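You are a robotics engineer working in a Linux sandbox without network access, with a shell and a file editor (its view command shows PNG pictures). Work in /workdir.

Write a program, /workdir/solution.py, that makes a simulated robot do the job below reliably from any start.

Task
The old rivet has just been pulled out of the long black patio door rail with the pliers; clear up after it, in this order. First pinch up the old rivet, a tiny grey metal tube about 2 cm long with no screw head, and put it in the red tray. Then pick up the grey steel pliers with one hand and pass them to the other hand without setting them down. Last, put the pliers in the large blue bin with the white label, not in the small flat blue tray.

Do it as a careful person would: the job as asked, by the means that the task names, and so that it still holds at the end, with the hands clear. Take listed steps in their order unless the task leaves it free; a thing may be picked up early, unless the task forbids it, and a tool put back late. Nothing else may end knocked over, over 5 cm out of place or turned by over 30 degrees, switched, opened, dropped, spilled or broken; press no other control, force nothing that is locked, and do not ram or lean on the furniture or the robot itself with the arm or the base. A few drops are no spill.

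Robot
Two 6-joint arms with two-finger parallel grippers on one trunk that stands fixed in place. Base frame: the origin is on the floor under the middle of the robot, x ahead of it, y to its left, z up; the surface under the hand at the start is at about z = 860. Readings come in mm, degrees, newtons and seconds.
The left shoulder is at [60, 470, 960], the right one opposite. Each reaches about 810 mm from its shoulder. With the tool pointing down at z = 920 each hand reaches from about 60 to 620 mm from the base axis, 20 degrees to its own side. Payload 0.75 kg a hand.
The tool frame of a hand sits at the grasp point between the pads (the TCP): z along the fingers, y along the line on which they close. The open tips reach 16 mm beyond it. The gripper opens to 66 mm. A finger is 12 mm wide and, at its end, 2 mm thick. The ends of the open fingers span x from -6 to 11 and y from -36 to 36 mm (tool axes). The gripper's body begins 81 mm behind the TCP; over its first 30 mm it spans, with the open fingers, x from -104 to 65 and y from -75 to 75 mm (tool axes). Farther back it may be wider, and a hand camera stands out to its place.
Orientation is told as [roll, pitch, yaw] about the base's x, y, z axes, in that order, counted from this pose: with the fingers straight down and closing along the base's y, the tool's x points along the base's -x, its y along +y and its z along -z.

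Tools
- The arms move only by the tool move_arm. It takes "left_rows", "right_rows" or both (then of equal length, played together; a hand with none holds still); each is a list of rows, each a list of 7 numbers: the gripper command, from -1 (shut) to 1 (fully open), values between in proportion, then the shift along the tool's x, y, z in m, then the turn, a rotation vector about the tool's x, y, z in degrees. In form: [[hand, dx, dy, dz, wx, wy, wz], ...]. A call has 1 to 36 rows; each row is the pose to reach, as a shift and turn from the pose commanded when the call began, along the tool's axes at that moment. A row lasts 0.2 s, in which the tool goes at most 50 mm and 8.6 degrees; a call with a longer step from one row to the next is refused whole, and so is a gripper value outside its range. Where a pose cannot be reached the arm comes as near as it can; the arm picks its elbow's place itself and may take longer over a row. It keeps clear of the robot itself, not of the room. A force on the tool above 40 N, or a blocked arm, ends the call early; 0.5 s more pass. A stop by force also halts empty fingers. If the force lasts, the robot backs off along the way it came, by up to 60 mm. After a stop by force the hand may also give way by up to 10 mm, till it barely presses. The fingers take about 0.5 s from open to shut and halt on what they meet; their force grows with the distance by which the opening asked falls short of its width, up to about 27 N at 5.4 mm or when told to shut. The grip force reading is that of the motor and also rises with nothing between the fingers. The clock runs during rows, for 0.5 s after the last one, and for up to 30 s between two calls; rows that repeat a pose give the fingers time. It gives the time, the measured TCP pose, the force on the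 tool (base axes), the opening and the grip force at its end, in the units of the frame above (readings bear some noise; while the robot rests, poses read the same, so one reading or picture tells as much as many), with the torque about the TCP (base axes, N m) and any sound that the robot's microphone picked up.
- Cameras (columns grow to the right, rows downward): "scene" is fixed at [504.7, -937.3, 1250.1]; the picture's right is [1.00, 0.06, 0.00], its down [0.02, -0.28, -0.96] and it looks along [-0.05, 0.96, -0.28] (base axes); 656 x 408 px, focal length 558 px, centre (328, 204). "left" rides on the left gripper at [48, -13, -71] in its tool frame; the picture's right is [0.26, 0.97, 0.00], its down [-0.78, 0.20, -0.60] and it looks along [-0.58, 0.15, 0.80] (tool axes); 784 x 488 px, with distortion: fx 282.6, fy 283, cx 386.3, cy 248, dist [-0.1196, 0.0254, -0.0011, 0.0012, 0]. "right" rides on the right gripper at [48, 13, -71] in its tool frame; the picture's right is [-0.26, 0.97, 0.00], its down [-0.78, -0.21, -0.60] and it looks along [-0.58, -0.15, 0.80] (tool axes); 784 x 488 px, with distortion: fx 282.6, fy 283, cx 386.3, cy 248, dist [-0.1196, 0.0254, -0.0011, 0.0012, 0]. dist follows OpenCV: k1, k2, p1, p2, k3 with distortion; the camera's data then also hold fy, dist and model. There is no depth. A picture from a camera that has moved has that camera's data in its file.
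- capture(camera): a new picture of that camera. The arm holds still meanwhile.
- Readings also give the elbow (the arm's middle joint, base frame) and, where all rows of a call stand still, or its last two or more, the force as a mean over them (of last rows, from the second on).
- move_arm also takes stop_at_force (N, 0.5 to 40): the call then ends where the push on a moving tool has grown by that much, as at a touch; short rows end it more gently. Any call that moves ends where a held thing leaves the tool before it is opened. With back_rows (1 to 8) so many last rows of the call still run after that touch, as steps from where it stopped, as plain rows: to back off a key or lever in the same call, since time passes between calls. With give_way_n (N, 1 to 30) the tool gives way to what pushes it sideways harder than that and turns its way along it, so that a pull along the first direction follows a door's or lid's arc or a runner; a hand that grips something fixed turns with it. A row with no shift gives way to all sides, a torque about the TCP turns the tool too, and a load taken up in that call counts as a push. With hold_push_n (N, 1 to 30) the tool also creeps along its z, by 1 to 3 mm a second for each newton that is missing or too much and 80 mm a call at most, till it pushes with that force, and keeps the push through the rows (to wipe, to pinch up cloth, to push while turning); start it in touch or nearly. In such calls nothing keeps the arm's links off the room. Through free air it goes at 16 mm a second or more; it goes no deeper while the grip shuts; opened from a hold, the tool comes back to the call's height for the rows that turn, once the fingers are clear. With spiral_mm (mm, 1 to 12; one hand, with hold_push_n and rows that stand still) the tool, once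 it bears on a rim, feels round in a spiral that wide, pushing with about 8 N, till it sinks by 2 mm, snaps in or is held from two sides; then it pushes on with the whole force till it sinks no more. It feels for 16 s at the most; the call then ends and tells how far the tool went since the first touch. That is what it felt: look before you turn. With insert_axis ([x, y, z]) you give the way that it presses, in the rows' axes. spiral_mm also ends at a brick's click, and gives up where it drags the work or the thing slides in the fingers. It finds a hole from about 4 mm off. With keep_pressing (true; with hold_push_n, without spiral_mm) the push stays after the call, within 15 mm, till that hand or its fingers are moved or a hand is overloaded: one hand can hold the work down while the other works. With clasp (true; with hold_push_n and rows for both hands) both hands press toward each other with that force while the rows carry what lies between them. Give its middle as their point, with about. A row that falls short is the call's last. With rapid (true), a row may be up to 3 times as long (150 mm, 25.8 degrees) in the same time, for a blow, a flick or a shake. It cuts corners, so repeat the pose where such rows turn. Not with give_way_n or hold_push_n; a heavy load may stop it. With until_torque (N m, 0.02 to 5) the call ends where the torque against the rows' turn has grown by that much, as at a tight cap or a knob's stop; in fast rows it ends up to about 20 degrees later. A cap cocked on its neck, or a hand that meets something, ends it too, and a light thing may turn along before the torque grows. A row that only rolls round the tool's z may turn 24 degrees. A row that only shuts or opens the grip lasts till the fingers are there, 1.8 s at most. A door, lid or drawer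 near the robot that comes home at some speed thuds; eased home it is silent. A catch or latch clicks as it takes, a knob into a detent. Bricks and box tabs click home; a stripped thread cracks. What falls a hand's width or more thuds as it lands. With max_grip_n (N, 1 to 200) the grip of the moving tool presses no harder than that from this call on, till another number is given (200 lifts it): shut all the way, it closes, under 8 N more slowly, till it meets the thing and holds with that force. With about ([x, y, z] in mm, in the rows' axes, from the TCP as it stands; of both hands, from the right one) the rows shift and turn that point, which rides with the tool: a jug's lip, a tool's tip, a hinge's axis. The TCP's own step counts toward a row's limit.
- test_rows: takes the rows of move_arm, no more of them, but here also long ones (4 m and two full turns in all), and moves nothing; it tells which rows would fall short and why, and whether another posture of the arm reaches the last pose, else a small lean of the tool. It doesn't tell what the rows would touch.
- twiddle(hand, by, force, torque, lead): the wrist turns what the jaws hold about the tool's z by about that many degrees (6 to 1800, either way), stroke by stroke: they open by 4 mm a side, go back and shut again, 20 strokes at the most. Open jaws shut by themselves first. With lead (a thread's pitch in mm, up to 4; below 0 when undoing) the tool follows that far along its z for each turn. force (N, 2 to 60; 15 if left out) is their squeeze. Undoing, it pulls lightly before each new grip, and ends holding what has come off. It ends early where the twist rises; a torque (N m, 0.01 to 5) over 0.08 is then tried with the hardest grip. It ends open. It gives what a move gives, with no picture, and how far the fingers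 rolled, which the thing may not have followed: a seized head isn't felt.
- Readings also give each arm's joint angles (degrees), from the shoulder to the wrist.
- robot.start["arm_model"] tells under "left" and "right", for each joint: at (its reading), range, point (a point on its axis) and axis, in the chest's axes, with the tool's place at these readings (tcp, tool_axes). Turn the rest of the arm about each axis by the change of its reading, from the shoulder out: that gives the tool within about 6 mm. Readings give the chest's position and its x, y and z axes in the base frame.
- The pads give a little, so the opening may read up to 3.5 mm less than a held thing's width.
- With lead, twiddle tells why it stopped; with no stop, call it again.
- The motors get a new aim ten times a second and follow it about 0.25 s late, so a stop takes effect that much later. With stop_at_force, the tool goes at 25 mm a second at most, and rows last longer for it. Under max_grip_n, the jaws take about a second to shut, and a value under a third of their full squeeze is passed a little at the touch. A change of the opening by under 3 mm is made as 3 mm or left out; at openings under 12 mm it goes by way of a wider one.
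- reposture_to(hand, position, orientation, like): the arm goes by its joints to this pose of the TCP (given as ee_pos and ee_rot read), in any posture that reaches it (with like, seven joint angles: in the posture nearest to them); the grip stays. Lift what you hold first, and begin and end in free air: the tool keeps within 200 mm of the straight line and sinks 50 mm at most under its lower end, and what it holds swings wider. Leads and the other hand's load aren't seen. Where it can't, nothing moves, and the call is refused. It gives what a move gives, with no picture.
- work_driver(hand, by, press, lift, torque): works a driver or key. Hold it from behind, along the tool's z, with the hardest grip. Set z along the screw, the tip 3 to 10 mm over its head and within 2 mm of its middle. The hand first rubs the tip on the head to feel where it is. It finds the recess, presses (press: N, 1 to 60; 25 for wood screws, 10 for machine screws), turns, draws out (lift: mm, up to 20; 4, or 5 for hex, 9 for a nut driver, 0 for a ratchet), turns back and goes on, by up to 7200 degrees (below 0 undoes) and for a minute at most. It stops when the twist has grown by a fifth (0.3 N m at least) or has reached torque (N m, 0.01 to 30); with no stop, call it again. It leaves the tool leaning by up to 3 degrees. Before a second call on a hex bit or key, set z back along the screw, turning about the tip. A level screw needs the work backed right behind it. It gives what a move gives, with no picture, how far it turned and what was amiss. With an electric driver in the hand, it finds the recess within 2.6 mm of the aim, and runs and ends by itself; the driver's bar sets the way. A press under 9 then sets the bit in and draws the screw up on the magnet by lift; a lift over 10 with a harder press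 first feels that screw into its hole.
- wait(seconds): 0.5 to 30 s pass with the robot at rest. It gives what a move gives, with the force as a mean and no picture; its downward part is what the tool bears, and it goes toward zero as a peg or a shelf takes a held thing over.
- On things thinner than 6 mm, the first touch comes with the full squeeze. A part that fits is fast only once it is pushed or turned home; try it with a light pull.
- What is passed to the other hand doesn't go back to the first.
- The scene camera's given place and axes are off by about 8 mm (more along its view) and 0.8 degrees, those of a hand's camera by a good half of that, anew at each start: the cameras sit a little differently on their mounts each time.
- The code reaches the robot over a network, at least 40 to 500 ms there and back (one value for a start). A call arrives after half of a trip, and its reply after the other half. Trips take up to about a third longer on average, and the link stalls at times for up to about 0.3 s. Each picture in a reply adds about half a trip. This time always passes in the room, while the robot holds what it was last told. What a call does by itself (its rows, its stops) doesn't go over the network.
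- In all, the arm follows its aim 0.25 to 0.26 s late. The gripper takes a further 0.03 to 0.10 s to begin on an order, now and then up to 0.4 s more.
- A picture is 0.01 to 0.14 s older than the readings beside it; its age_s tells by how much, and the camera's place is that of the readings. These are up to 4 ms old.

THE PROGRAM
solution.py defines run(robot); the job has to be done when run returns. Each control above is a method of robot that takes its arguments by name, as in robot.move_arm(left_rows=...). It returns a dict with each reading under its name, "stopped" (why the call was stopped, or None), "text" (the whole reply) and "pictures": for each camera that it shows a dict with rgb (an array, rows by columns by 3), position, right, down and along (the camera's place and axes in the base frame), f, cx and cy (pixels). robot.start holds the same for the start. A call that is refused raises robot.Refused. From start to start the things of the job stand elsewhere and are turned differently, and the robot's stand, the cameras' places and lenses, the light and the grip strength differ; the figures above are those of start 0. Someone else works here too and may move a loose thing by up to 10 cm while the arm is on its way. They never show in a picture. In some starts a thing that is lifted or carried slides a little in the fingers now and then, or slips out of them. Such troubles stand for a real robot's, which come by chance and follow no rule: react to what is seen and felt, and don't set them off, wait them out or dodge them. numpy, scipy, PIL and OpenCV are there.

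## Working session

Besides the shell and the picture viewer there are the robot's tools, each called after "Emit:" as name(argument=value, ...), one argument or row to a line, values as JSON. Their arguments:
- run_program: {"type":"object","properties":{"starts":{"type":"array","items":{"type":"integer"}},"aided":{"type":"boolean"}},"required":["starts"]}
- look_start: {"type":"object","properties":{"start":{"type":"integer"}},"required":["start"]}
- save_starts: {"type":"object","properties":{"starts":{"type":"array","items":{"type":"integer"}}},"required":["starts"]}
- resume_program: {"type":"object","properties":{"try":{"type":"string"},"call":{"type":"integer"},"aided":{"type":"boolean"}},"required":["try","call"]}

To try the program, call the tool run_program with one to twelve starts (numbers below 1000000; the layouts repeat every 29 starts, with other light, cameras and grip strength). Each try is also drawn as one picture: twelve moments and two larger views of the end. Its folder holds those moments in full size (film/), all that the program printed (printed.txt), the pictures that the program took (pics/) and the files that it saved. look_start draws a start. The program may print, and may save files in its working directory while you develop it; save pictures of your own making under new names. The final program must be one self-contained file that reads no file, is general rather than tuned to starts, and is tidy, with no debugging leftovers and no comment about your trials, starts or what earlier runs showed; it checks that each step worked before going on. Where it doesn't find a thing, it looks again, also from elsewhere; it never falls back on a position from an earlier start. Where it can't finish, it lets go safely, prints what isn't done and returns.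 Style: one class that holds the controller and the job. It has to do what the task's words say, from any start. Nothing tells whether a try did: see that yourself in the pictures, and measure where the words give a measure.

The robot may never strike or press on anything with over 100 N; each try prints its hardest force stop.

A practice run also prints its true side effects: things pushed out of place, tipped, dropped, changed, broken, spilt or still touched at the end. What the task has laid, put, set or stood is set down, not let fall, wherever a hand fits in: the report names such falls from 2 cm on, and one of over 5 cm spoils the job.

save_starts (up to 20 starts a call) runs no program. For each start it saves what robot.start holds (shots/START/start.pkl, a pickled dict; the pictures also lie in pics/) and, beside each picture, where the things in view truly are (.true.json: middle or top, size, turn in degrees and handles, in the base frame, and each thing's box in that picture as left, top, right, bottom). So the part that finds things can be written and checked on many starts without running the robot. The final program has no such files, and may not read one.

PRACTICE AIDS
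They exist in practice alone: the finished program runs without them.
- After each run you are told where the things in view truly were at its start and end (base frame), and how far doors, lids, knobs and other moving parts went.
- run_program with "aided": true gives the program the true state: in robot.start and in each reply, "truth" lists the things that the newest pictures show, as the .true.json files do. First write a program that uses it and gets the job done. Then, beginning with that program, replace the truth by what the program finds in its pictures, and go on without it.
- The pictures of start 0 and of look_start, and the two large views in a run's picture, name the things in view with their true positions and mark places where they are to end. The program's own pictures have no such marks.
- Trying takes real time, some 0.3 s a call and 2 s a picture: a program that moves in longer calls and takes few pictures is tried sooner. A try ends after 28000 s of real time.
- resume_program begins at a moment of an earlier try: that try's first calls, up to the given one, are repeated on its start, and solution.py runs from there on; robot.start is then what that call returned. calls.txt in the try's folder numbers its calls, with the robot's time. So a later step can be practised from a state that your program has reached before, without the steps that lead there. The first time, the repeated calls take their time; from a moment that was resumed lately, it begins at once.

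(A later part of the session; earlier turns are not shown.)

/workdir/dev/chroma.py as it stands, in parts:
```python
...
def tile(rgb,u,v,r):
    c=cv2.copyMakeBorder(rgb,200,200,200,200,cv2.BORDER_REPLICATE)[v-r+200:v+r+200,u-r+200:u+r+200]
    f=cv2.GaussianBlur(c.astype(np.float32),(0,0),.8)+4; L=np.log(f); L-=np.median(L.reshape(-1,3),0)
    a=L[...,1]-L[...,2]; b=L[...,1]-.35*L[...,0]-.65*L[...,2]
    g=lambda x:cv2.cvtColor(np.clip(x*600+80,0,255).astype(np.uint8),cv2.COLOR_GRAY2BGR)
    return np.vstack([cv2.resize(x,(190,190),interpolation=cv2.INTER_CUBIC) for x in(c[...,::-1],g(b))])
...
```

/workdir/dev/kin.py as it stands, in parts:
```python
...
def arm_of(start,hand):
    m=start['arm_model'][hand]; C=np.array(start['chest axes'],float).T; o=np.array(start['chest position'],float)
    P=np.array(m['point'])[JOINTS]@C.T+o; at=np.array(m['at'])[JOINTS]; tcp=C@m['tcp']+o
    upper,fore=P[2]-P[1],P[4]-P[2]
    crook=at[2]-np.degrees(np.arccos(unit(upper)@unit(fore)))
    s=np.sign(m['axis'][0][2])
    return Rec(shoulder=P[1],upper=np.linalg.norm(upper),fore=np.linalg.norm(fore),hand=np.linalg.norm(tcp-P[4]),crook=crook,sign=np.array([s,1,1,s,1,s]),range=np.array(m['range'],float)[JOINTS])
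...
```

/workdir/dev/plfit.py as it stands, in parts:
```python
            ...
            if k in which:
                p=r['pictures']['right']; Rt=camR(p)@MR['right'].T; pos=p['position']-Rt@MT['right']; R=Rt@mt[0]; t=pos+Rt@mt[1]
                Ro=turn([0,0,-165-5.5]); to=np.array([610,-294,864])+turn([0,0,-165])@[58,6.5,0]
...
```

View /workdir/dev/m.png

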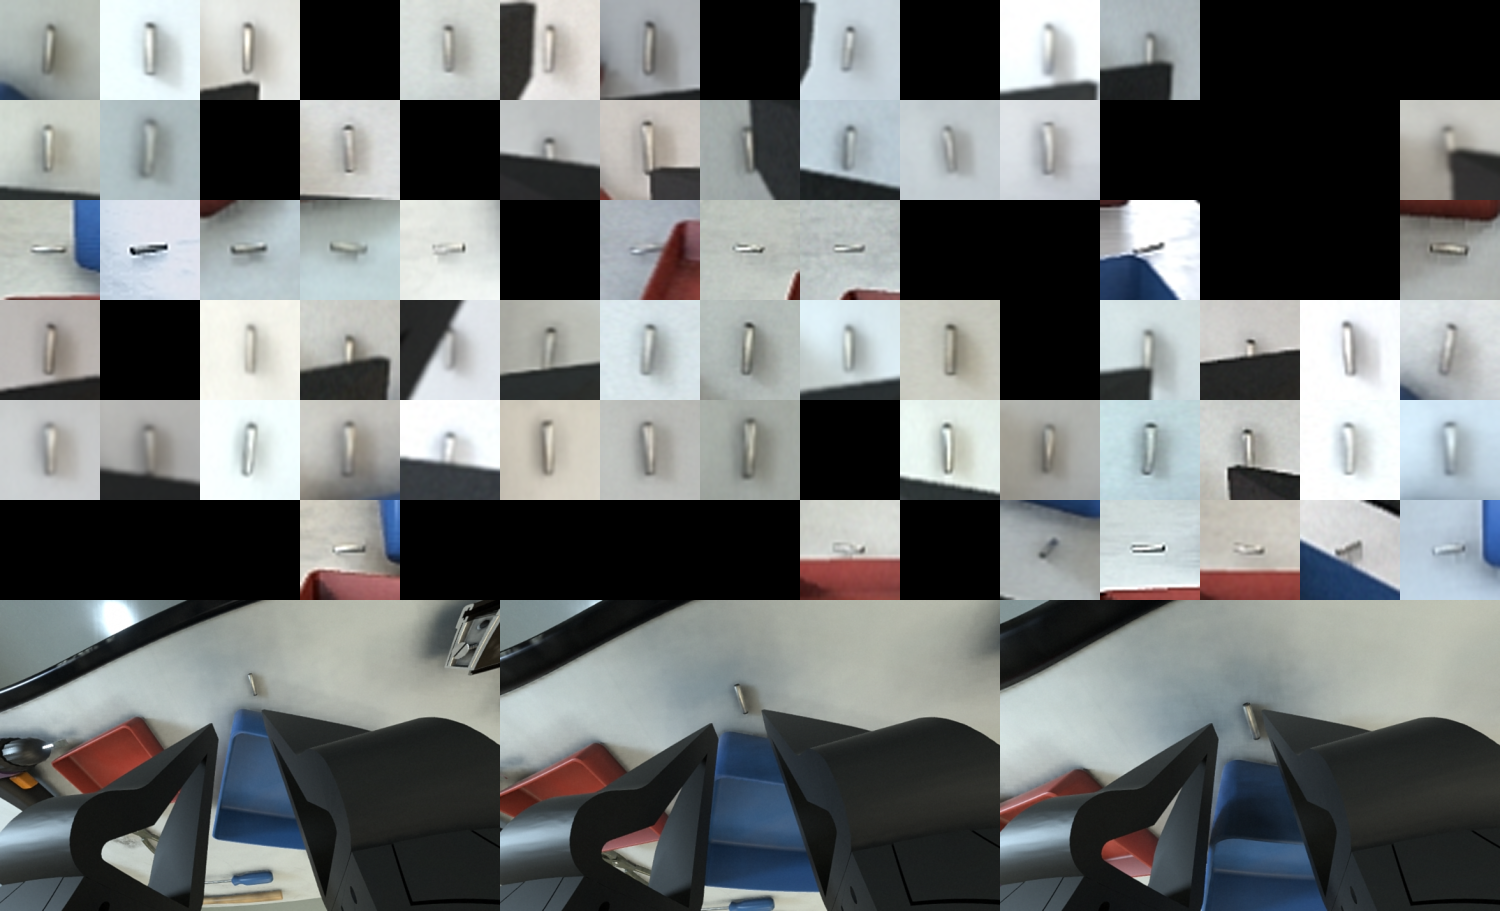

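```bash
mkdir -p /workdir/src && cd /workdir/src && cat > geo.py <<'E'
"""Clear the bench: old rivet into the red tray, pliers from hand to hand and into the blue bin.

Lengths are in mm and angles in degrees. A pose is a 4 x 4 matrix, in the base frame unless said otherwise.
"""
from itertools import product
from types import SimpleNamespace as Rec

import cv2
import numpy as np
from numpy.linalg import inv, norm
from scipy.ndimage import map_coordinates
from scipy.optimize import least_squares
from scipy.spatial.transform import Rotation

BENCH_Z = 860.0
FULL_OPENING = 66.0
TIP = np.array([2.7, 0.0, 16.4])
JOINTS = [0, 1, 3, 4, 5, 6]
WRIST_REACH = 600.0
UP = np.array([0.0, 0.0, 1.0])


# Geometry

def unit(v):
    v = np.asarray(v, float)
    return v / np.maximum(norm(v, axis=-1, keepdims=True), 1e-9)


def pose(axes=np.eye(3), place=(0, 0, 0)):
    axes, place = np.asarray(axes, float), np.asarray(place, float)
    out = np.zeros(np.broadcast_shapes(axes.shape[:-2], place.shape[:-1]) + (4, 4))
    out[..., :3, :3], out[..., :3, 3], out[..., 3, 3] = axes, place, 1
    return out


def vector(x, y, z):
    return np.stack(np.broadcast_arrays(x, y, z), -1).astype(float)


def shift(x=0, y=0, z=0):
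    return pose(place=vector(x, y, z))


def spin(x=0, y=0, z=0):
    return pose(Rotation.from_rotvec(vector(x, y, z), degrees=True).as_matrix())


def nudge(six):
    return shift(*six[:3]) @ spin(*six[3:6])


def place_of(frame):
    return frame[..., :3, 3]


def turn_of(frame):
    return Rotation.from_matrix(frame[..., :3, :3]).as_rotvec(degrees=True)


def yaw_of(frame):
    return np.degrees(np.arctan2(frame[..., 1, 0], frame[..., 0, 0]))


def carry(frame, points):
    return points @ np.swapaxes(frame[..., :3, :3], -1, -2) + (place_of(frame) if frame.ndim == 2 else place_of(frame)[:, None])


def levelled(frame, z=BENCH_Z):
    return shift(frame[0, 3], frame[1, 3], z) @ spin(z=yaw_of(frame))


def grid(**ranges):
    """All combinations of the given values, one flat array per name."""
    columns = np.array(list(product(*ranges.values())), float).T
    return Rec(**dict(zip(ranges, columns)))


DOWN = spin(y=180)
TIP_TO_TOOL = shift(*-TIP)


def read_pose(reply, hand):
    axes = Rotation.from_euler('xyz', reply[hand + '_ee_rot'], degrees=True).as_matrix()
    return pose(axes, reply[hand + '_ee_pos']) @ DOWN


# Arm kinematics

def chain_of(start, hand):
    model = start['arm_model'][hand]
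    chest = pose(np.array(start['chest axes']).T, start['chest position'])
    points = carry(chest, np.array(model['point'])[JOINTS])
    upper, fore = points[2] - points[1], points[4] - points[2]
    side = np.sign(model['axis'][0][2])
    return Rec(shoulder=points[1], upper=norm(upper), fore=norm(fore),
               hand=norm(carry(chest, np.array(model['tcp'])) - points[4]),
               crook=model['at'][JOINTS[2]] - np.degrees(np.arccos(unit(upper) @ unit(fore))),
               sign=np.array([side, 1, 1, side, 1, side]), limits=np.array(model['range'], float)[JOINTS])


def euler(order, *angles):
    return Rotation.from_euler(order, np.stack(angles, -1), degrees=True).as_matrix()


def forward(chain, joints):
    q = np.moveaxis(joints * chain.sign, -1, 0)
    upper, fore = euler('ZY', q[0], q[1] + chain.crook), euler('ZY', q[0], q[1] + q[2])
    tool = fore @ euler('ZYZ', *q[3:])
    return pose(tool, chain.shoulder + chain.upper * upper[..., 2] + chain.fore * fore[..., 2] + chain.hand * tool[..., 2])


def inverse(chain, tool):
    """Joint angles for tool poses, and the room that is left to the arm's limits (below 0: out of reach)."""
    wrist = place_of(tool) - chain.hand * tool[..., :3, 2] - chain.shoulder
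    span, a, b = norm(wrist, axis=-1), chain.upper, chain.fore
    bend = np.arccos(np.clip((span ** 2 - a * a - b * b) / (2 * a * b), -1, 1))
    lean = np.arctan2(norm(wrist[..., :2], axis=-1), wrist[..., 2]) - np.arctan2(b * np.sin(bend), a + b * np.cos(bend))
    swing = np.arctan2(wrist[..., 1], wrist[..., 0])
    m = np.swapaxes(euler('ZY', np.degrees(swing), np.degrees(lean + bend)), -1, -2) @ tool[..., :3, :3]
    q = np.stack([swing, lean, bend, np.arctan2(m[..., 1, 2], m[..., 0, 2]), np.arccos(np.clip(m[..., 2, 2], -1, 1)),
                  np.arctan2(m[..., 2, 1], -m[..., 2, 0])], -1)
    q = (np.degrees(q) + [0, -chain.crook, chain.crook, 0, 0, 0]) * chain.sign
    slack = np.minimum(q - chain.limits[:, 0], chain.limits[:, 1] - q)[..., [0, 1, 3, 4, 5]].min(-1)
    return q, np.minimum(WRIST_REACH - span, 2 * np.minimum(slack - 3, q[..., 4] - 8))


E
cat > see.py <<'E'
from geo import *
# Shapes. A finger's y counts outward from half the opening.

FINGER_EDGES = [((7.7, 0.1, 16.6), (-2.15, 0.0, 16.4), np.linspace(0.2, 0.8, 5)),
                ((-2.15, 0.0, 16.4), (-26.44, 6.73, -50.0), np.linspace(0.03, 0.9, 20)),
                ((16.91, 22.33, -30.0), (7.72, 2.18, 16.0), np.linspace(0.15, 0.96, 16))]
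FINGER_PARTS = [np.array([(7.7, 0, 16.5), (-2.2, 0, 16.5), (7.7, 2.2, 16.5), (-2.2, 2.2, 16.5), (17, 22.5, -30),
                          (-19, 22.5, -30), (18, 5.5, -38), (-26.6, 6.8, -52), (-26.6, 27, -52), (19, 26, -40)]),
                np.array([(x, y, z) for y in (6.5, 28) for x, z in
                          ((18, -37), (23, -42.5), (26, -46.5), (27, -51), (25.5, -55), (20, -66), (-26, -66), (-26.6, -52))])]
BOXES = {'tray': np.array([150.0, 120.0, 30.0]), 'bin': np.array([170.0, 200.0, 60.0])}
BOX_WALL = 3.0
RIVET_SIZE = np.array([23.0, 5.0])

# One half of the shut pliers, counter-clockwise, with the bolt at the origin and x toward the jaws.
PLIERS_EDGES = [[(40.8, 1.5), (40.8, 4.5)],
                [(38.9, 5), (32.6, 8.8), (26.1, 11.7), (20, 13.3), (13, 14.4), (-5, 14.3)],
                [(-33.2, -5), (-54, -12.4), (-74.1, -16.4), (-94, -19.1), (-114, -20.4), (-133.9, -20), (-152.9, -18.3)],
                [(-157.2, -20.7), (-157.2, -22.3)],
                [(-152.8, -22.3), (-133.9, -25.1), (-114, -25.6), (-94.1, -24.5), (-74.1, -22), (-54.1, -18.4),
                 (-31.9, -12.7), (-20, -12.9), (-8, -13.5)],
                [(16.3, 3.9), (22, 5.9), (27, 4.2)],
                [(30.5, 0.3), (39.6, 0.4)]]
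PLIERS_THICKNESS = 7.0
PLIERS_MIDDLE = -58.0
PLIERS_BALANCE = -38.0


def finger_points(points, side, width):
    return (points + [0, width / 2, 0]) * [1, side, 1]


def along_edges(corners, gap):
    """Points spread along a polyline, and its direction at each."""
    points, ways = [], []
    for a, b in zip(corners, corners[1:]):
        a, b = np.array(a, float), np.array(b, float)
        count = max(int(norm(b - a) / gap), 3)
        points.append(a + (np.arange(count)[:, None] + 0.5) / count * (b - a))
        ways.append(np.tile(unit(b - a), (count, 1)))
    return np.concatenate(points), np.concatenate(ways)


def box_corners(size, radius=7.5):
    angles = np.radians([quarter + part for quarter in (0, 90, 180, 270) for part in (0, 45, 90)])
    signs = np.repeat([(1, 1), (-1, 1), (-1, -1), (1, -1)], 3, 0)
    ring = signs * (size[:2] / 2 - radius) + radius * np.column_stack([np.cos(angles), np.sin(angles)])
    return np.array([(x, y, z) for z in (2.0, size[2]) for x, y in ring])


def box_outline(size, camera):
    """The silhouette of a box seen from a camera pose given in the box's frame."""
    corners = box_corners(size)
    seen = carry(inv(camera), corners)
    hull = cv2.convexHull((seen[:, :2] / np.maximum(seen[:, 2:], 5)).astype(np.float32), returnPoints=False).ravel()
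    points, ways = along_edges(corners[np.r_[hull, hull[0]]], 3.0)
    return points, ways, points - [0, 0, size[2] / 2], np.zeros_like(points)


def pliers_outline(hinge, camera):
    """The silhouette of the pliers, and how far each of its points moves as the hinge opens by a degree."""
    points, ways = (np.concatenate(part) for part in zip(*(along_edges(edge, 2.5) for edge in PLIERS_EDGES)))
    lapped = (points[:, 0] > -31) & (points[:, 0] < 11)
    points, ways = (carry(spin(z=hinge / 2), np.pad(part, ((0, 0), (0, 1)))) for part in (points, ways))
    out, opening = np.cross(ways, UP), np.cross(UP, points) * np.radians(0.5)
    halves = []
    for flip in (np.ones(3), np.array([1, -1, -1])):
        eye = place_of(camera) * flip
        lower = (((eye - points) * out).sum(1) > 0) == (eye[2] > 0)
        height = np.where(lower, np.where(lapped, 0, -0.5), 0.5) * PLIERS_THICKNESS
        halves.append(np.array([points + height[:, None] * UP, ways, out, opening]) * flip)
    return np.concatenate(halves, 1)


def pliers_polygons(hinge):
    half = np.concatenate(PLIERS_EDGES[:5] + [[(11, -12), (11, 0)]] + PLIERS_EDGES[5:])
    half = carry(spin(z=hinge / 2), np.pad(half, ((0, 0), (0, 1))))[:, :2]
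    return [half, half * [1, -1]]


def rectangle(size):
    return [np.array([(1, 1), (-1, 1), (-1, -1), (1, -1)]) * np.asarray(size[:2]) / 2]


# Pictures

def lens_of(picture):
    return Rec(focal=np.array([picture['f'], picture.get('fy', picture['f'])]), centre=np.array([picture['cx'], picture['cy']]),
               dist=np.array(picture.get('dist', np.zeros(5)), float), shape=picture['rgb'].shape[:2])


def camera_of(picture):
    u, _, v = np.linalg.svd(np.column_stack([picture['right'], picture['down'], picture['along']]))
    return pose(u @ v, picture['position'])


def to_pixels(lens, points):
    x, y = (np.clip(points[..., k] / np.maximum(points[..., 2], 1e-3), -4, 4) for k in (0, 1))
    k1, k2, p1, p2, k3 = lens.dist
    r = x * x + y * y
    gain = 1 + r * (k1 + r * (k2 + r * k3))
    bent = np.stack([x * gain + 2 * p1 * x * y + p2 * (r + 2 * x * x), y * gain + p1 * (r + 2 * y * y) + 2 * p2 * x * y], -1)
    return bent * lens.focal + lens.centre


def sample(image, pixels):
    return map_coordinates(image, [pixels[..., 1], pixels[..., 0]], order=1, mode='nearest')


def project(view, points):
    """The pixels of points, and whether the picture shows them clear of the fingers."""
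    seen = carry(inv(view.camera), points)
    pixels = to_pixels(view.lens, seen)
    inside = ((pixels > 3) & (pixels < np.array(view.lens.shape[::-1]) - 4)).all(-1)
    ahead = seen[..., 2] > np.maximum(15, 0.4 * norm(seen[..., :2], axis=-1))
    return pixels, inside & ahead & (sample(view.hidden, pixels) < 0.5)


def finger_mask(lens, mount, width):
    mask = np.zeros(lens.shape, np.uint8)
    for side, part in product((-1, 1), FINGER_PARTS):
        seen = carry(inv(mount), finger_points(part, side, width))
        seen = seen[seen[:, 2] > 2]
        hull = cv2.convexHull((seen[:, :2] / seen[:, 2:]).astype(np.float32))[:, 0]
        border = np.concatenate([np.linspace(a, b, 60) for a, b in zip(hull, np.roll(hull, -1, 0))])
        pixels = to_pixels(lens, np.pad(border, ((0, 0), (0, 1)), constant_values=1))
        cv2.fillPoly(mask, [np.round(np.clip(pixels, -3000, 3000)).astype(np.int32)], 1)
    return cv2.dilate(mask, cv2.getStructuringElement(cv2.MORPH_ELLIPSE, (9, 9))).astype(np.float32)


def make_view(picture, camera, hidden=None):
    """A picture with its maps: how red, blue and olive each pixel is, and its log brightness."""
    lens = lens_of(picture)
    rgb = cv2.GaussianBlur(picture['rgb'].astype(np.float32), (0, 0), 0.9) + 4
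    red, green, blue = cv2.split(rgb)
    hidden = np.zeros(lens.shape, np.float32) if hidden is None else hidden
    grey = rgb.mean(2)
    olive = np.log(green) - 0.35 * np.log(red) - 0.65 * np.log(blue)
    plain = (hidden < 0.5) & (np.ptp(rgb, axis=2) < 0.25 * grey)
    plain &= grey >= np.percentile(grey[plain], 50) if plain.any() else True
    level = np.median(olive[plain]) if plain.any() else 0.0
    lit = np.clip((rgb.max(2) - 25) / 20, 0, 1)
    redness = (red - green) / (red + green) - 2 * np.maximum(np.abs(green - blue) / (green + blue) - 0.15, 0)
    blueness = (blue - red) / (blue + red) - 2 * np.maximum((red - green) / (red + green), 0)
    return Rec(lens=lens, camera=camera, hidden=hidden, light=np.log(grey), bench=np.median(grey[plain]) if plain.any() else 128.0,
               tray=np.clip((redness - 0.1) / 0.22, 0, 1) * lit, bin=np.clip((blueness - 0.13) / 0.22, 0, 1) * lit,
               olive=np.clip((olive - level) / 0.09, -0.3, 1.3) * lit)


def strongest_edges(image, pixels, normals, reach):
    """Along each normal, the place where the image falls most steeply, and by how much."""
    steps = np.linspace(-reach, reach, 41)
    spots = pixels[:, None] + steps[:, None] * normals[:, None]
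    drop = sample(image, spots - normals[:, None]) - sample(image, spots + normals[:, None])
    best = (drop * (1 - 0.4 * (steps / reach) ** 2 * (reach > 3))).argmax(1)
    rows = np.arange(len(best))
    return spots[rows, best], drop[rows, best] * (best > 0) * (best < len(steps) - 1)


def calibrate_mount(picture, mount, width):
    """The camera's true pose on the gripper, from the edges of the fingers, and the share of them that fit."""
    lens, points, ahead, sides = lens_of(picture), [], [], []
    for side, (a, b, parts) in product((-1, 1), FINGER_EDGES):
        for store, offset in ((points, 0), (ahead, 0.01)):
            store.append(finger_points(a + (parts[:, None] + offset) * np.subtract(b, a), side, width))
        sides += [side] * len(parts)
    points, ahead, sides = np.concatenate(points), np.concatenate(ahead), np.array(sides)

    def outline(camera):
        pixels = to_pixels(lens, carry(inv(camera), points))
        way = unit(to_pixels(lens, carry(inv(camera), ahead)) - pixels)
        return pixels, way[..., ::-1] * [-1, 1] * sides[:, None]

    def mounted(six):
        return shift(*six[:3]) @ mount @ spin(*six[3:])

    dark = -cv2.GaussianBlur(picture['rgb'].mean(2).astype(np.float32), (0, 0), 0.8)
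    trial = grid(x=np.arange(-13, 14), y=np.arange(-13, 14), z=np.arange(-16, 17, 2))
    pixels, normals = outline(shift(trial.x, trial.y, trial.z) @ mount)
    root = np.sqrt(-dark)
    best = np.clip(sample(root, pixels + 3 * normals) - sample(root, pixels - 3 * normals), -2, 3).sum(1).argmax()
    six = np.array([trial.x[best], trial.y[best], trial.z[best], 0, 0, 0])
    for reach in (7, 4, 2):
        edges, drop = strongest_edges(dark, *outline(mounted(six)), reach)

        def misfit(six):
            pixels, normals = outline(mounted(six))
            return np.r_[((edges - pixels) * normals).sum(1) * (drop > 8) / 0.3, six / [4, 4, 5, 0.45, 0.45, 0.45]]

        fit = least_squares(misfit, six, loss='cauchy')
        six = fit.x
    return mounted(six), ((drop > 8) & (np.abs(fit.fun[:-6]) < 2)).reshape(2, -1).mean(1).min()


def flatten(view, image, plane, half, step):
    """An image as it lies on a plane, seen square on, and where the picture shows that plane."""
    ticks = np.arange(-(half // step), half // step + 1) * step
    pixels, seen = project(view, carry(plane, vector(ticks[None], ticks[:, None], 0)))
    return cv2.remap(image, pixels.astype(np.float32), None, cv2.INTER_LINEAR), seen


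def match_shape(evidence, step, polygons, band, yaws, radius=np.inf, count=1):
    """The best places for a shape on a map that is 1 where it fits, -1 where not and 0 where unknown."""
    half = int((max(norm(p, axis=1).max() for p in polygons) + band) / step) + 2
    disc = cv2.getStructuringElement(cv2.MORPH_ELLIPSE, (2 * round(band / step) + 1,) * 2)
    scores = []
    for yaw in yaws:
        inside = np.zeros((2 * half + 1,) * 2, np.uint8)
        for polygon in polygons:
            turned = polygon @ spin(z=yaw)[:2, :2].T / step + half
            cv2.fillPoly(inside, [np.round(turned * 16).astype(np.int32)], 1, shift=4)
        around = cv2.dilate(inside, disc) - inside
        stencil = (inside / inside.sum() - around / around.sum()) / 2
        scores.append(cv2.filter2D(evidence.astype(np.float32), -1, stencil, borderType=cv2.BORDER_CONSTANT))
    ticks = (np.arange(len(evidence)) - len(evidence) // 2) * step
    x, y = np.meshgrid(ticks, ticks)
    best, turn = np.where(np.hypot(x, y) <= radius, np.max(scores, 0), -1), np.argmax(scores, 0)
    found = []
    for _ in range(count):
        at = np.unravel_index(best.argmax(), best.shape)
        found.append((float(best[at]), shift(x[at], y[at]) @ spin(z=yaws[turn[at]])))
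        best[np.hypot(x - x[at], y - y[at]) < half * step] = -1
    return found


def fit_outline(view, image, outline, frame, hinge, spread, reaches):
    """Move a model until its silhouette lies on the edges of an image; spread tells how far it may go."""
    change = np.zeros(7)
    for reach in reaches:
        now, opened = frame @ nudge(change), change[6]
        points, ways, out, opening = outline(hinge + opened, inv(now) @ view.camera)
        pixels, shown = project(view, carry(now, points))
        normals = unit(project(view, carry(now, points + 0.1 * ways))[0] - pixels)[:, ::-1] * [1, -1]
        normals *= np.sign(((project(view, carry(now, points + 0.1 * unit(out)))[0] - pixels) * normals).sum(1))[:, None]
        edges, drop = strongest_edges(image, pixels, normals, reach)
        good = shown & (drop > 0.12) & (sample(view.hidden, edges + 2 * normals) < 0.5)

        def misfit(change):
            seen = carry(inv(view.camera) @ frame @ nudge(change), points + (change[6] - opened) * opening)
            gaps = ((edges - to_pixels(view.lens, seen)) * normals).sum(1)
            return np.r_[gaps * good / (reach / 4), 2 * change / spread]

        fit = least_squares(misfit, change, loss='soft_l1' if reach > 4 else 'cauchy', max_nfev=12)
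        change = fit.x
    close = good & (np.abs(fit.fun[:-7]) * reach / 4 < 1.2)
    return Rec(pose=frame @ nudge(change), hinge=hinge + change[6], shown=shown.mean(), fit=close.sum() / max(shown.sum(), 1))


def find_box(view, kind, plane, radius):
    """The tray or the bin within a radius of a plane's origin, or None."""
    size, step = BOXES[kind], 4.0
    (low, low_seen), (high, high_seen) = (flatten(view, getattr(view, kind), plane @ shift(z=z), radius + 150, step) for z in (4, size[2]))
    evidence = np.where(low_seen & (low < 0.5) | high_seen & (high < 0.5), -1, 1.0 * high_seen)
    score, spot = match_shape(evidence, step, rectangle(size), 20, np.arange(0, 180, 5), radius)[0]
    if score < 0.3:
        return None
    box = fit_outline(view, getattr(view, kind), lambda _, camera: box_outline(size, camera), plane @ spot, 0,
                      np.array([20, 20, 8, 3, 3, 6, 1]), (24, 14, 8, 4, 2))
    box.score = score
    return box if box.fit > 0.6 and box.shown > 0.25 else None


def find_pliers(view, plane, radius, yaws=np.arange(0, 360, 5), hinges=(9,), lifts=(0,), lean=3):
    """The pliers near a plane's origin, or None. The plane's x is their axis at a yaw of 0."""
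    trials, step = [], 2.0
    for lift in lifts:
        olive, seen = flatten(view, view.olive, plane @ shift(z=lift), radius + 120, step)
        for hinge in hinges:
            polygons = [polygon - [PLIERS_MIDDLE, 0] for polygon in pliers_polygons(hinge)]
            score, spot = match_shape((2 * np.clip(olive, 0, 1) - 1) * seen, step, polygons, 8, yaws, radius)[0]
            trials.append((score, hinge, plane @ shift(z=lift) @ spot @ shift(-PLIERS_MIDDLE)))
    fits = []
    for score, hinge, frame in sorted(trials, key=lambda trial: -trial[0])[:3]:
        if score > 0.2:
            scale = 150 / max(norm(place_of(frame) - place_of(view.camera)), 100)
            fits.append(fit_outline(view, view.olive, pliers_outline, frame, hinge, np.array([15, 15, 8, lean, lean, 6, 6]),
                                    (max(10 * scale, 4), max(6 * scale, 3), 3, 2, 2)))
            fits[-1].score = score
    fits = [fit for fit in fits if fit.fit > 0.45 and fit.shown > 0.4]
    return max(fits, key=lambda fit: fit.fit, default=None)


def find_rivets(view, plane, radius):
    """Small bars that stand out from an even ground near a plane's origin, the likeliest first."""
    plane = plane @ shift(z=RIVET_SIZE[1] / 2)
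    light, seen = flatten(view, view.light, plane, radius + 25, 1.0)
    busy = cv2.morphologyEx(light, cv2.MORPH_GRADIENT, cv2.getStructuringElement(cv2.MORPH_ELLIPSE, (5, 5)))
    evidence = (2 * np.clip((busy - 0.05) / 0.15, 0, 1) - 1) * cv2.erode(seen.astype(np.uint8), np.ones((5, 5)))
    rivets = []
    for score, spot in match_shape(evidence, 1.0, rectangle(RIVET_SIZE + 2.5), 6, np.arange(0, 180, 10), radius, 4):
        rivet = measure_rivet(view, plane @ spot) if score > 0.35 else None
        if rivet:
            rivet.score = score
            rivets.append(rivet)
    return rivets


def measure_rivet(view, frame):
    """Centre and turn a frame on the sharp edges of a small bar; None if the bar isn't the rivet's size."""
    step, half = 0.33, 20
    for _ in range(3):
        light, seen = flatten(view, view.light, frame, half, step)
        y, x = (np.indices(light.shape) - len(light) // 2) * step
        slope = np.hypot(*np.gradient(cv2.GaussianBlur(light, (0, 0), 1))) * seen * (np.abs(x) < 16) * (np.abs(y) < 6.5)
        if not slope.any():
            return None
        weight = np.clip(slope / np.percentile(slope[slope > 0], 95) - 0.35, 0, 0.3)
        points = np.column_stack([x[weight > 0], y[weight > 0]])
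        moments = np.cov(points.T, aweights=weight[weight > 0])
        turn = spin(z=np.degrees(np.arctan2(2 * moments[0, 1], moments[0, 0] - moments[1, 1])) / 2)
        low, high = np.percentile(points @ turn[:2, :2], (1, 99), axis=0)
        frame = frame @ turn @ shift(*(low + high) / 2)
    length, width = high - low
    return Rec(pose=frame, length=length, width=width) if 17 < length < 31 and 3 < width < 10.5 else None


E
cat > off.py <<'E'
import sys,time,pickle,json
from see import *
np.set_printoptions(precision=1,suppress=True,linewidth=200)
def load(s):
    st=pickle.load(open(f'/workdir/shots/{s}/start.pkl','rb')); T={}
    for c in ('scene','left','right'):
        for t in json.load(open(f'/workdir/shots/{s}/pics/000_{c}.true.json'))['things']: T[t['name']]=t
    return st,T
def startview(st,h):
    p=st['pictures'][h]; tool=read_pose(st,h); nom=inv(tool)@camera_of(p); m,q=calibrate_mount(p,nom,st[h+'_grip_width'])
    return make_view(p,tool@m,finger_mask(lens_of(p),m,st[h+'_grip_width'])),q,m,nom
def tpl(T):
    t=T['slip-joint pliers']; return shift(*t['centre'][:2],864)@spin(z=t['yaw'])@shift(58,6.5)@spin(z=-5.5)
if __name__=='__main__':
  for s in range(int(sys.argv[1]),int(sys.argv[2])):
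    st,T=load(s)
    for h in('right','left'):
        v,q,m,nom=startview(st,h); t0=time.time(); out=f'{s} {h[0]} q{q:.2f}'; C=shift(550,-50,860); cor=None
        for k,n in(('tray','red scrap tray'),('bin','blue roller bin')):
            b=find_box(v,k,C,400); tt=shift(*T[n]['centre'][:2],860)@spin(z=T[n]['yaw'])
            if b is None: out+=f' | {k} none'; continue
            if np.cos(np.radians(yaw_of(b.pose)-yaw_of(tt)))<0: tt=tt@spin(z=180)
            c=tt@inv(b.pose); tool=read_pose(st,h)
            out+=f' | {k} {b.score:.2f} {b.fit:.2f} {b.shown:.2f} {place_of(c@tool)-place_of(tool)}{turn_of(c)}'
        p=find_pliers(v,shift(600,-150,864),300)
        out+=' | pl '+('none' if p is None else f'{p.score:.2f} {p.fit:.2f} {p.shown:.2f} {place_of(p.pose)-place_of(tpl(T))} {turn_of(inv(tpl(T))@p.pose)[2]:.0f} h{p.hinge:.0f}')
        out+=' | rv '+' '.join(f"{r.score:.2f}:{norm(place_of(r.pose)-T['old hollow rivet']['centre']):.0f}({r.length:.0f}x{r.width:.0f})" for r in find_rivets(v,shift(450,0,860),260))
        print(out,f'{time.time()-t0:.1f}s')
E
python3 off.py 0 15
```

```text
0 r q0.90 | tray 0.93 0.96 1.00 [-25.3  -9.   -3.4][ 1.5 -1.  -0.6] | bin none | pl 0.44 0.97 1.00 [34.3  1.6 -3.5] 2 h12 | rv  1.0s
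0 l q0.61 | tray 0.73 0.90 0.83 [-12.1   4.4  15.7][ 1.2 -1.7  3.1] | bin 0.54 1.00 0.65 [-7.7 12.1  1.3][-1.5 -2.1  1.5] | pl none | rv  1.0s
1 r q0.85 | tray 0.81 0.99 1.00 [-12.8  22.3   2.1][-2.3 -3.7 -0.2] | bin none | pl 0.41 0.84 1.00 [ 18.7 -16.4 -39.4] -5 h16 | rv  1.0s
1 l q0.51 | tray none | bin 0.64 0.65 0.71 [ 194.3 -291.7 -143.3][ 15.3 -22.9  84.3] | pl none | rv  1.0s
2 r q0.85 | tray 0.89 0.97 1.00 [-15.6  12.4   5. ][ 1.8 -1.2  2. ] | bin none | pl 0.36 0.91 1.00 [ 25.8 -36.8 -16.4] 1 h9 | rv  0.9s
2 l q0.66 | tray 0.60 0.98 0.61 [-6.6  6.3  6.6][ 0.5 -0.5 -2. ] | bin 0.87 0.94 1.00 [-7.5  8.1  2.6][-0.5 -0.4 -3. ] | pl none | rv  1.0s
3 r q0.85 | tray 0.85 0.98 0.95 [-7.5 -0.4  4.5][-0.1 -1.6 -1. ] | bin none | pl 0.39 0.93 1.00 [ 0.9  4.6 -5.5] 3 h11 | rv  0.9s
3 l q0.44 | tray 0.37 0.98 0.45 [-4.7 16.1  1.2][-0.9  0.7 -1.4] | bin 0.85 0.90 0.91 [-6.6  8.9  4. ][-0.4  1.4 -1.4] | pl none | rv  1.0s
4 r q0.88 | tray 0.94 0.99 1.00 [-14.   -5.    1.9][1.2 1.6 1.9] | bin 0.31 0.97 0.42 [-6.1 -5.6 17.6][0.  4.2 2. ] | pl 0.30 0.95 1.00 [ 33.4 -13.9   8.1] -1 h13 | rv  1.0s
4 l q0.95 | tray none | bin 0.63 0.87 0.82 [-4.3  1.5  0.9][ 3.3 -4.  -4.1] | pl none | rv  1.0s
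5 r q0.78 | tray 0.93 0.98 1.00 [-8.7  7.9  5.1][-1.4  1.4  0.6] | bin none | pl 0.31 0.92 1.00 [13.7 -6.   8.9] 2 h12 | rv  0.9s
5 l q0.46 | tray none | bin 0.66 0.97 1.00 [-11.6   4.3   5.3][-2.5  0.3 -1.7] | pl none | rv  1.0s
6 r q0.88 | tray 0.89 0.96 1.00 [-18.3  12.3  -3.3][-1.7 -4.1  1.6] | bin none | pl 0.52 0.94 1.00 [  5.1 -14.6  -9.1] -0 h7 | rv 0.62:137(31x9) 1.0s
6 l q0.46 | tray 0.54 0.92 0.57 [-15.4   9.8  11. ][ 1.9 -0.1  2.4] | bin 0.81 0.89 0.83 [-2.9 11.3  4.7][0.6 1.4 1.1] | pl none | rv  1.0s
7 r q0.85 | tray 0.95 0.99 1.00 [-16.5  -3.2  -3.2][ 2.1 -0.7 -0.3] | bin 0.34 0.97 0.44 [-11.3   6.3   3.5][-0.1  0.6 -1.1] | pl 0.41 0.80 1.00 [ 44.2 -17.7 -10.1] 2 h13 | rv  1.0s
7 l q0.76 | tray none | bin none | pl none | rv  1.0s
8 r q0.98 | tray 0.79 0.90 0.88 [-18.    7.5  -4.8][ 0.6 -2.5 -1.8] | bin none | pl 0.40 0.97 1.00 [ 47.5  -8.  -24.6] 3 h13 | rv  0.9s
8 l q0.54 | tray none | bin 0.85 0.94 1.00 [-5.4  0.7  2.3][-0.5 -1.4 -0.6] | pl none | rv  1.0s
9 r q0.90 | tray 0.90 0.98 1.00 [-19.    2.4   2.7][ 2.3 -1.9 -1.6] | bin none | pl 0.37 0.96 1.00 [18.6 -1.5 -3.4] 1 h16 | rv  0.9s
9 l q0.78 | tray none | bin none | pl none | rv  0.9s
10 r q0.80 | tray 0.81 0.93 0.87 [-10.6   5.5   9.6][4.8 1.4 0.8] | bin 0.31 1.00 0.53 [-9.7  0.5  8.3][4.2 1.7 1.3] | pl 0.34 0.93 1.00 [ 35.1 -36.2  -2.1] 1 h14 | rv  1.0s
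10 l q0.56 | tray 0.39 0.99 0.41 [ 15.3  11.3 -25.3][-4.2  0.1 -4.6] | bin 0.60 0.91 0.60 [-10.1   6.7 -16.5][-1.7 -3.6 -2.9] | pl none | rv  1.0s
11 r q0.88 | tray 0.94 0.99 1.00 [-16.3   6.1   2.7][1.3 0.2 1. ] | bin none | pl 0.37 0.97 1.00 [ 46.1 -18.  -16.7] -1 h13 | rv  0.9s
11 l q0.54 | tray 0.48 0.93 0.54 [-5.9  7.8  5.5][-1.1 -0.2 -3. ] | bin 0.86 0.93 1.00 [-8.3  0.8  1.4][-0.7 -0.9 -3.7] | pl none | rv  1.0s
12 r q0.76 | tray 0.88 1.00 1.00 [-17.5   6.7   2.9][ 0.9 -2.2  3.1] | bin none | pl 0.39 0.96 1.00 [ 37.6 -49.  -33.6] -1 h14 | rv  0.9s
12 l q0.76 | tray none | bin 0.73 0.98 0.70 [-9.1  7.6 14.9][-2.7  2.  -1.4] | pl none | rv  1.0s
13 r q0.95 | tray 0.94 1.00 1.00 [-13.5   1.1   5.2][-1.1  1.2  0.5] | bin none | pl 0.36 0.96 1.00 [32.1 -6.8 -1.4] 0 h13 | rv  0.9s
13 l q0.63 | tray none | bin 0.80 0.91 1.00 [-13.    2.3   4.1][-1.6 -2.  -4.2] | pl none | rv  1.0s
14 r q0.76 | tray 0.87 1.00 1.00 [-19.8   5.9  -4.9][ 0.3 -4.6 -3.7] | bin 0.31 0.94 0.40 [-23.9   9.6 -37.1][ 0.3 -7.4 -4.6] | pl 0.33 0.94 0.94 [ 59.8  -7.8 -41.3] 3 h13 | rv  1.0s
14 l q0.63 | tray 0.39 0.93 0.49 [-27.4  -0.3  32. ][0.5 3.1 2.1] | bin 0.63 0.75 0.74 [-71.4  11.9 -11.5][-4.8 -0.9  0.2] | pl none | rv  1.1s
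```

```bash
cd /workdir/src && cat > rvd.py <<'E'
from off import *
import see
tiles=[]
for s in range(0,15):
    st,T=load(s)
    for h in('right','left'):
        v,q,m,nom=startview(st,h); plane=shift(*T['old hollow rivet']['centre'][:2],862.5)
        light, seen = flatten(v, v.light, plane, 60, 1.0)
        busy = cv2.morphologyEx(light, cv2.MORPH_GRADIENT, cv2.getStructuringElement(cv2.MORPH_ELLIPSE, (5, 5)))
        ev = (2 * np.clip((busy - 0.05) / 0.15, 0, 1) - 1) * cv2.erode(seen.astype(np.uint8), np.ones((5, 5)))
        sc,spot=match_shape(ev, 1.0, rectangle(RIVET_SIZE + 2.5), 6, np.arange(0, 180, 10), 45, 4)[0]
        r=measure_rivet(v,plane@spot)
        print(s,h,round(sc,2),place_of(spot),r and (round(r.length),round(r.width,1)))
        tiles.append(np.vstack([np.exp(light)*seen,(ev+1)*127]))
cv2.imwrite('m.png',np.vstack([np.hstack(tiles[:15]),np.hstack(tiles[15:])]))
E
python3 rvd.py
```

```text
0 right 0.42 [10.  0.  0.] None
0 left 0.55 [-13.  -2.   0.] (27, np.float64(9.2))
1 right 0.56 [ -8. -10.   0.] None
1 left 0.59 [-21.   8.   0.] (26, np.float64(9.2))
2 right 0.26 [-18. -21.   0.] None
2 left 0.5 [2. 1. 0.] (24, np.float64(8.6))
3 right 0.43 [-8.  0.  0.] (28, np.float64(10.2))
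3 left 0.25 [ 2. 27.  0.] None
4 right 0.26 [ 11. -24.   0.] None
4 left 0.56 [-13. -11.   0.] (28, np.float64(9.2))
5 right 0.27 [6. 6. 0.] None
5 left 0.32 [ 7. 12.  0.] (28, np.float64(7.3))
6 right 0.54 [ 36. -27.   0.] None
6 left 0.56 [  1. -15.   0.] (28, np.float64(7.9))
7 right 0.25 [-24.   3.   0.] None
7 left 0.21 [-17.  40.   0.] None
8 right 0.51 [-10. -11.   0.] None
8 left 0.52 [-6.  2.  0.] (28, np.float64(9.2))
9 right 0.4 [  0. -12.   0.] None
9 left 0.0 [  0. -45.   0.] None
10 right 0.51 [ 13. -30.   0.] None
10 left 0.45 [0. 8. 0.] None
11 right 0.24 [-19. -25.   0.] None
11 left 0.41 [-2. 16.  0.] NoneTraceback (most recent call last):
  File "/workdir/src/rvd.py", line 7, in <module>
    v,q,m,nom=startview(st,h); plane=shift(*T['old hollow rivet']['centre'][:2],862.5)
                                            ~^^^^^^^^^^^^^^^^^^^^
KeyError: 'old hollow rivet'
```

View /workdir/src/m.png

```text
The path /workdir/src/m.png does not exist. Please provide a valid path.
```

```bash
cd /workdir/src && cat > ctl.py <<'E'
from see import *
class Job:
    """Controls the two arms and does the job."""

    def __init__(self, robot):
        self.robot, self.state = robot, robot.start
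        self.hands = {name: self.new_hand(name) for name in ('left', 'right')}
        self.left, self.right = self.hands['left'], self.hands['right']
        self.boxes = {}

    # Controller

    def new_hand(self, name):
        start = self.robot.start
        tool, picture = read_pose(start, name), start['pictures'][name]
        nominal = inv(tool) @ camera_of(picture)
        mount, quality = calibrate_mount(picture, nominal, start[name + '_grip_width'])
        return Rec(name=name, side=1 if name == 'left' else -1, chain=chain_of(start, name), aim=tool, opening=FULL_OPENING,
                   nominal=nominal, mount=mount, quality=quality, way=np.zeros(6),
                   sag=np.array([0, -1.2, -0.25, 0, -0.1, 0]), friction=np.array([0.19, 0.85, 0.32, 0.23, 0.22, 0.2]))

    def tool(self, hand):
        return read_pose(self.state, hand.name)

    def tip(self, hand):
        return carry(self.tool(hand), TIP)

    def joints(self, hand):
        return inverse(hand.chain, self.tool(hand))[0]

    def width(self, hand):
        return self.state[hand.name + '_grip_width']

    def send(self, hand, aims, **options):
        """Play tool poses as rows. False if the arm was stopped on the way."""
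        for first in range(0, len(aims), 36):
            part = aims[first:first + 36]
            steps = inv(hand.aim) @ part
            grip = np.full(len(part), 2 * hand.opening / FULL_OPENING - 1)
            rows = np.column_stack([grip, place_of(steps) / 1000, turn_of(steps)])
            self.state = self.robot.move_arm(**{hand.name + '_rows': rows.tolist()}, **options)
            hand.aim = self.tool(hand) if self.state['stopped'] else part[-1]
            if self.state['stopped']:
                return False
        return True

    def follow(self, hand, path, pace=1.0, free=True):
        """Take the joints along a path, leading each by the sag and friction that it has shown so far."""
        leads, way = [], hand.way
        for step in np.diff(path, axis=0, prepend=path[:1]):
            way = np.clip(way + step / 0.12, -1, 1)
            leads.append(hand.sag + hand.friction * way)
        course = np.vstack([inverse(hand.chain, hand.aim)[0], path[1:] + leads[1:]])
        poses = forward(hand.chain, course)
        steps = inv(poses[:-1]) @ poses[1:]
        effort = np.max([norm(place_of(steps), axis=1) / 30, norm(turn_of(steps), axis=1) / 5.5,
                         np.abs(np.diff(course, axis=0)).max(1) / 6], 0)
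        effort = np.r_[0, np.cumsum(effort + 1e-6)] / pace
        count = int(effort[-1]) + 3
        speed = np.minimum(np.minimum(np.arange(count), np.arange(count)[::-1]) + 1, 3) if count > 4 else np.ones(count)
        marks = np.cumsum(speed) / speed.sum() * effort[-1]
        rows = np.column_stack([np.interp(marks, effort, column) for column in course.T])
        arrived = self.send(hand, forward(hand.chain, np.vstack([rows, rows[-1]])))
        hand.way = way
        if arrived and free:
            surprise = np.clip(course[-1] - self.joints(hand) - leads[-1], -1.5, 1.5)
            hand.sag += 0.6 * surprise
            hand.friction = np.clip(hand.friction + 0.2 * surprise * way, 0.05, 1.6)
        return arrived

    def slide(self, hand, goal, pace=1.0, free=True):
        """Move the tool on a straight line."""
        here = self.tool(hand)
        part, step = np.linspace(0, 1, 25)[:, None], inv(here) @ goal
        poses = here @ shift(*(part * place_of(step)).T) @ spin(*(part * turn_of(step)).T)
        return self.follow(hand, inverse(hand.chain, poses)[0], pace, free)

    def swing(self, hand, goal, pace=1.0):
        return self.follow(hand, np.linspace(self.joints(hand), inverse(hand.chain, goal)[0], 40), pace)

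    def settle(self, hand, goal, within=2.0, pace=0.6):
        """Slide to a pose and correct until the fingertips are read there."""
        for _ in range(4):
            if not self.slide(hand, goal, pace):
                return False
            if norm(self.tip(hand) - carry(goal, TIP)) < within:
                break
        return True

    def grip(self, hand, opening):
        hand.opening = float(np.clip(opening, 0, FULL_OPENING))
        return self.send(hand, np.array([hand.aim] * 5))

    def look(self, hand):
        picture = self.robot.capture(camera=hand.name)['pictures'][hand.name]
        return self.view_of(hand, picture)

    def view_of(self, hand, picture):
        tool = camera_of(picture) @ inv(hand.nominal)
        view = make_view(picture, tool @ hand.mount, finger_mask(lens_of(picture), hand.mount, self.width(hand)))
        view.tool = tool
        return view
E
cat > dbg.py <<'E'


import pickle,time,traceback
np.set_printoptions(precision=1,suppress=True,linewidth=220)
LOG=open('log.txt','w'); VIEWS=[]; CALL=[0]
def log(*a): print(f'[{CALL[0]}]',*[f'{x:.2f}' if isinstance(x,float) else x for x in a],file=LOG,flush=True)
class Spy:
    def __init__(s,r): s.r=r; s.start=r.start; s.Refused=r.Refused; s.truth=None; s.keep(r.start)
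    def keep(s,rep):
        if rep.get('truth'): s.truth={**(s.truth or {}),**{t['name']:t for t in rep['truth']}}
    def __getattr__(s,n):
        def f(**k):
            rep=getattr(s.r,n)(**k); CALL[0]+=1; s.keep(rep)
            if n!='capture':
                h='left' if 'left_rows' in k or k.get('hand')=='left' else 'right'
                log('   ',n[:4],h[0],'t',rep.get('time_s'),rep.get(h+'_ee_pos'),rep.get(h+'_ee_rot'),'F',rep.get(h+'_contact_force'),'w',rep.get(h+'_grip_width'),rep.get(h+'_grip_force'),rep.get('stopped') or '',[l for l in rep.get('text','').split('\n') if any(w in l for w in('reach','ound','thud','clear','short','leaves','left the'))] or '')
            return rep
        return f
_vo=Job.view_of
def view_of(self,hand,picture):
    v=_vo(self,hand,picture); VIEWS.append(dict(call=CALL[0],hand=hand.name,picture={k:x for k,x in picture.items() if k!='rgb'},camera=v.camera,tool=v.tool,mount=hand.mount,width=self.width(hand),truth=self.robot.truth)); pickle.dump(VIEWS,open('views.pkl','wb')); return v
Job.view_of=view_of
_fo=Job.follow
def follow(self,hand,path,*a,**k):
    r=_fo(self,hand,path,*a,**k); log('      miss',self.tip(hand)-carry(forward(hand.chain,path[-1]),TIP),'dq',np.round(10*(path[-1]-path[0])).astype(int),'eq',np.round(100*(self.joints(hand)-path[-1])).astype(int)); return r
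Job.follow=follow
def brief(r):
    if r is None: return 'None'
    if isinstance(r,list): return '['+', '.join(map(brief,r))+']'
    if isinstance(r,np.ndarray) and r.shape==(4,4): return f'<{place_of(r)} {Rotation.from_matrix(r[:3,:3]).as_euler("xyz",degrees=True)}>'
    if isinstance(r,Rec): return r.name if hasattr(r,'chain') else 'view' if hasattr(r,'lens') else '{'+' '.join(f'{k}={brief(v)}' for k,v in vars(r).items())+'}'
    if isinstance(r,float): return f'{r:.2f}'
    if isinstance(r,np.ndarray) and r.size>12: return 'array'
    return str(r)
def traced(name):
    f=globals()[name]
    def g(*a,**k):
        r=f(*a,**k); log('  ',name,*[x for x in a if isinstance(x,str)],brief(r)); return r
    globals()[name]=g
for n in('find_box','find_pliers','find_rivets'): traced(n)
E
cat > t1.py <<'E'
def tpl(T):
    t=T['slip-joint pliers']; return shift(*t['centre'][:2],864)@spin(z=t['yaw'])@shift(58,6.5)@spin(z=-5.5)
def run(robot):
    robot=Spy(robot); j=Job(robot); R,L=j.right,j.left
    j.swing(L,shift(280,330,1120)@DOWN)
    v=j.view_of(R,robot.start['pictures']['right']); p=find_pliers(v,shift(600,-150,864),300)
    P=levelled(p.pose,864)
    for gx,gy,op,roll in((-38,0,56,0),(10,0,56,0),(-85,1,24,0),(-120,1,24,0)):
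        def goal(P,h,hinge):
            y=0 if not gy else (np.interp(-gx,[54,74,94,114,134],[15.4,19.2,21.8,23,22.5])-gx*np.radians(hinge/2))*gy
            return P@shift(gx,y,-3.5+h)@spin(z=180)@spin(y=-15)@DOWN@TIP_TO_TOOL
        j.grip(R,66); j.swing(R,goal(P,110,11)); p=find_pliers(j.look(R),P@shift(PLIERS_MIDDLE),60); P=p.pose
        for h in(50,22):
            R.opening=op if h<30 else 66; j.settle(R,goal(P,h,p.hinge)); p=find_pliers(j.look(R),P@shift(PLIERS_MIDDLE),20,np.arange(-10,11,5)) or p; P=p.pose
        j.slide(R,goal(P,-5,p.hinge),.4,False); j.look(R); j.grip(R,0); v=j.look(R); p=find_pliers(v,P@shift(PLIERS_MIDDLE),20,np.arange(-10,11,5),(0,9))
        held=inv(v.tool)@(p.pose if p else P); log('held0',brief(held),p and p.hinge); print(gx,'held0',brief(held),j.width(R))
        j.slide(R,goal(P,30,0),.5)
        for k in range(2):
            v=j.look(R); p=find_pliers(v,v.tool@held@shift(PLIERS_MIDDLE),20,np.arange(-10,11,5),(0,9),lean=10); print('   held',p and brief(inv(v.tool)@p.pose),p and round(p.hinge),j.width(R)); j.state=robot.wait(seconds=3)
        j.slide(R,goal(P,0,0),.4,False); j.grip(R,op); j.slide(R,goal(P,60,0),.5)
E
cat > build.py <<'E'
import sys,re
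out=[]
for f in sys.argv[1:]:
    out+= [l for l in open('/workdir/src/'+f) if not re.match(r'from (geo|see|ctl|plan) import',l)]
open('/workdir/solution.py','w').writelines(out)
E
python3 build.py geo.py see.py ctl.py dbg.py t1.py
```

```text
(no output)
```

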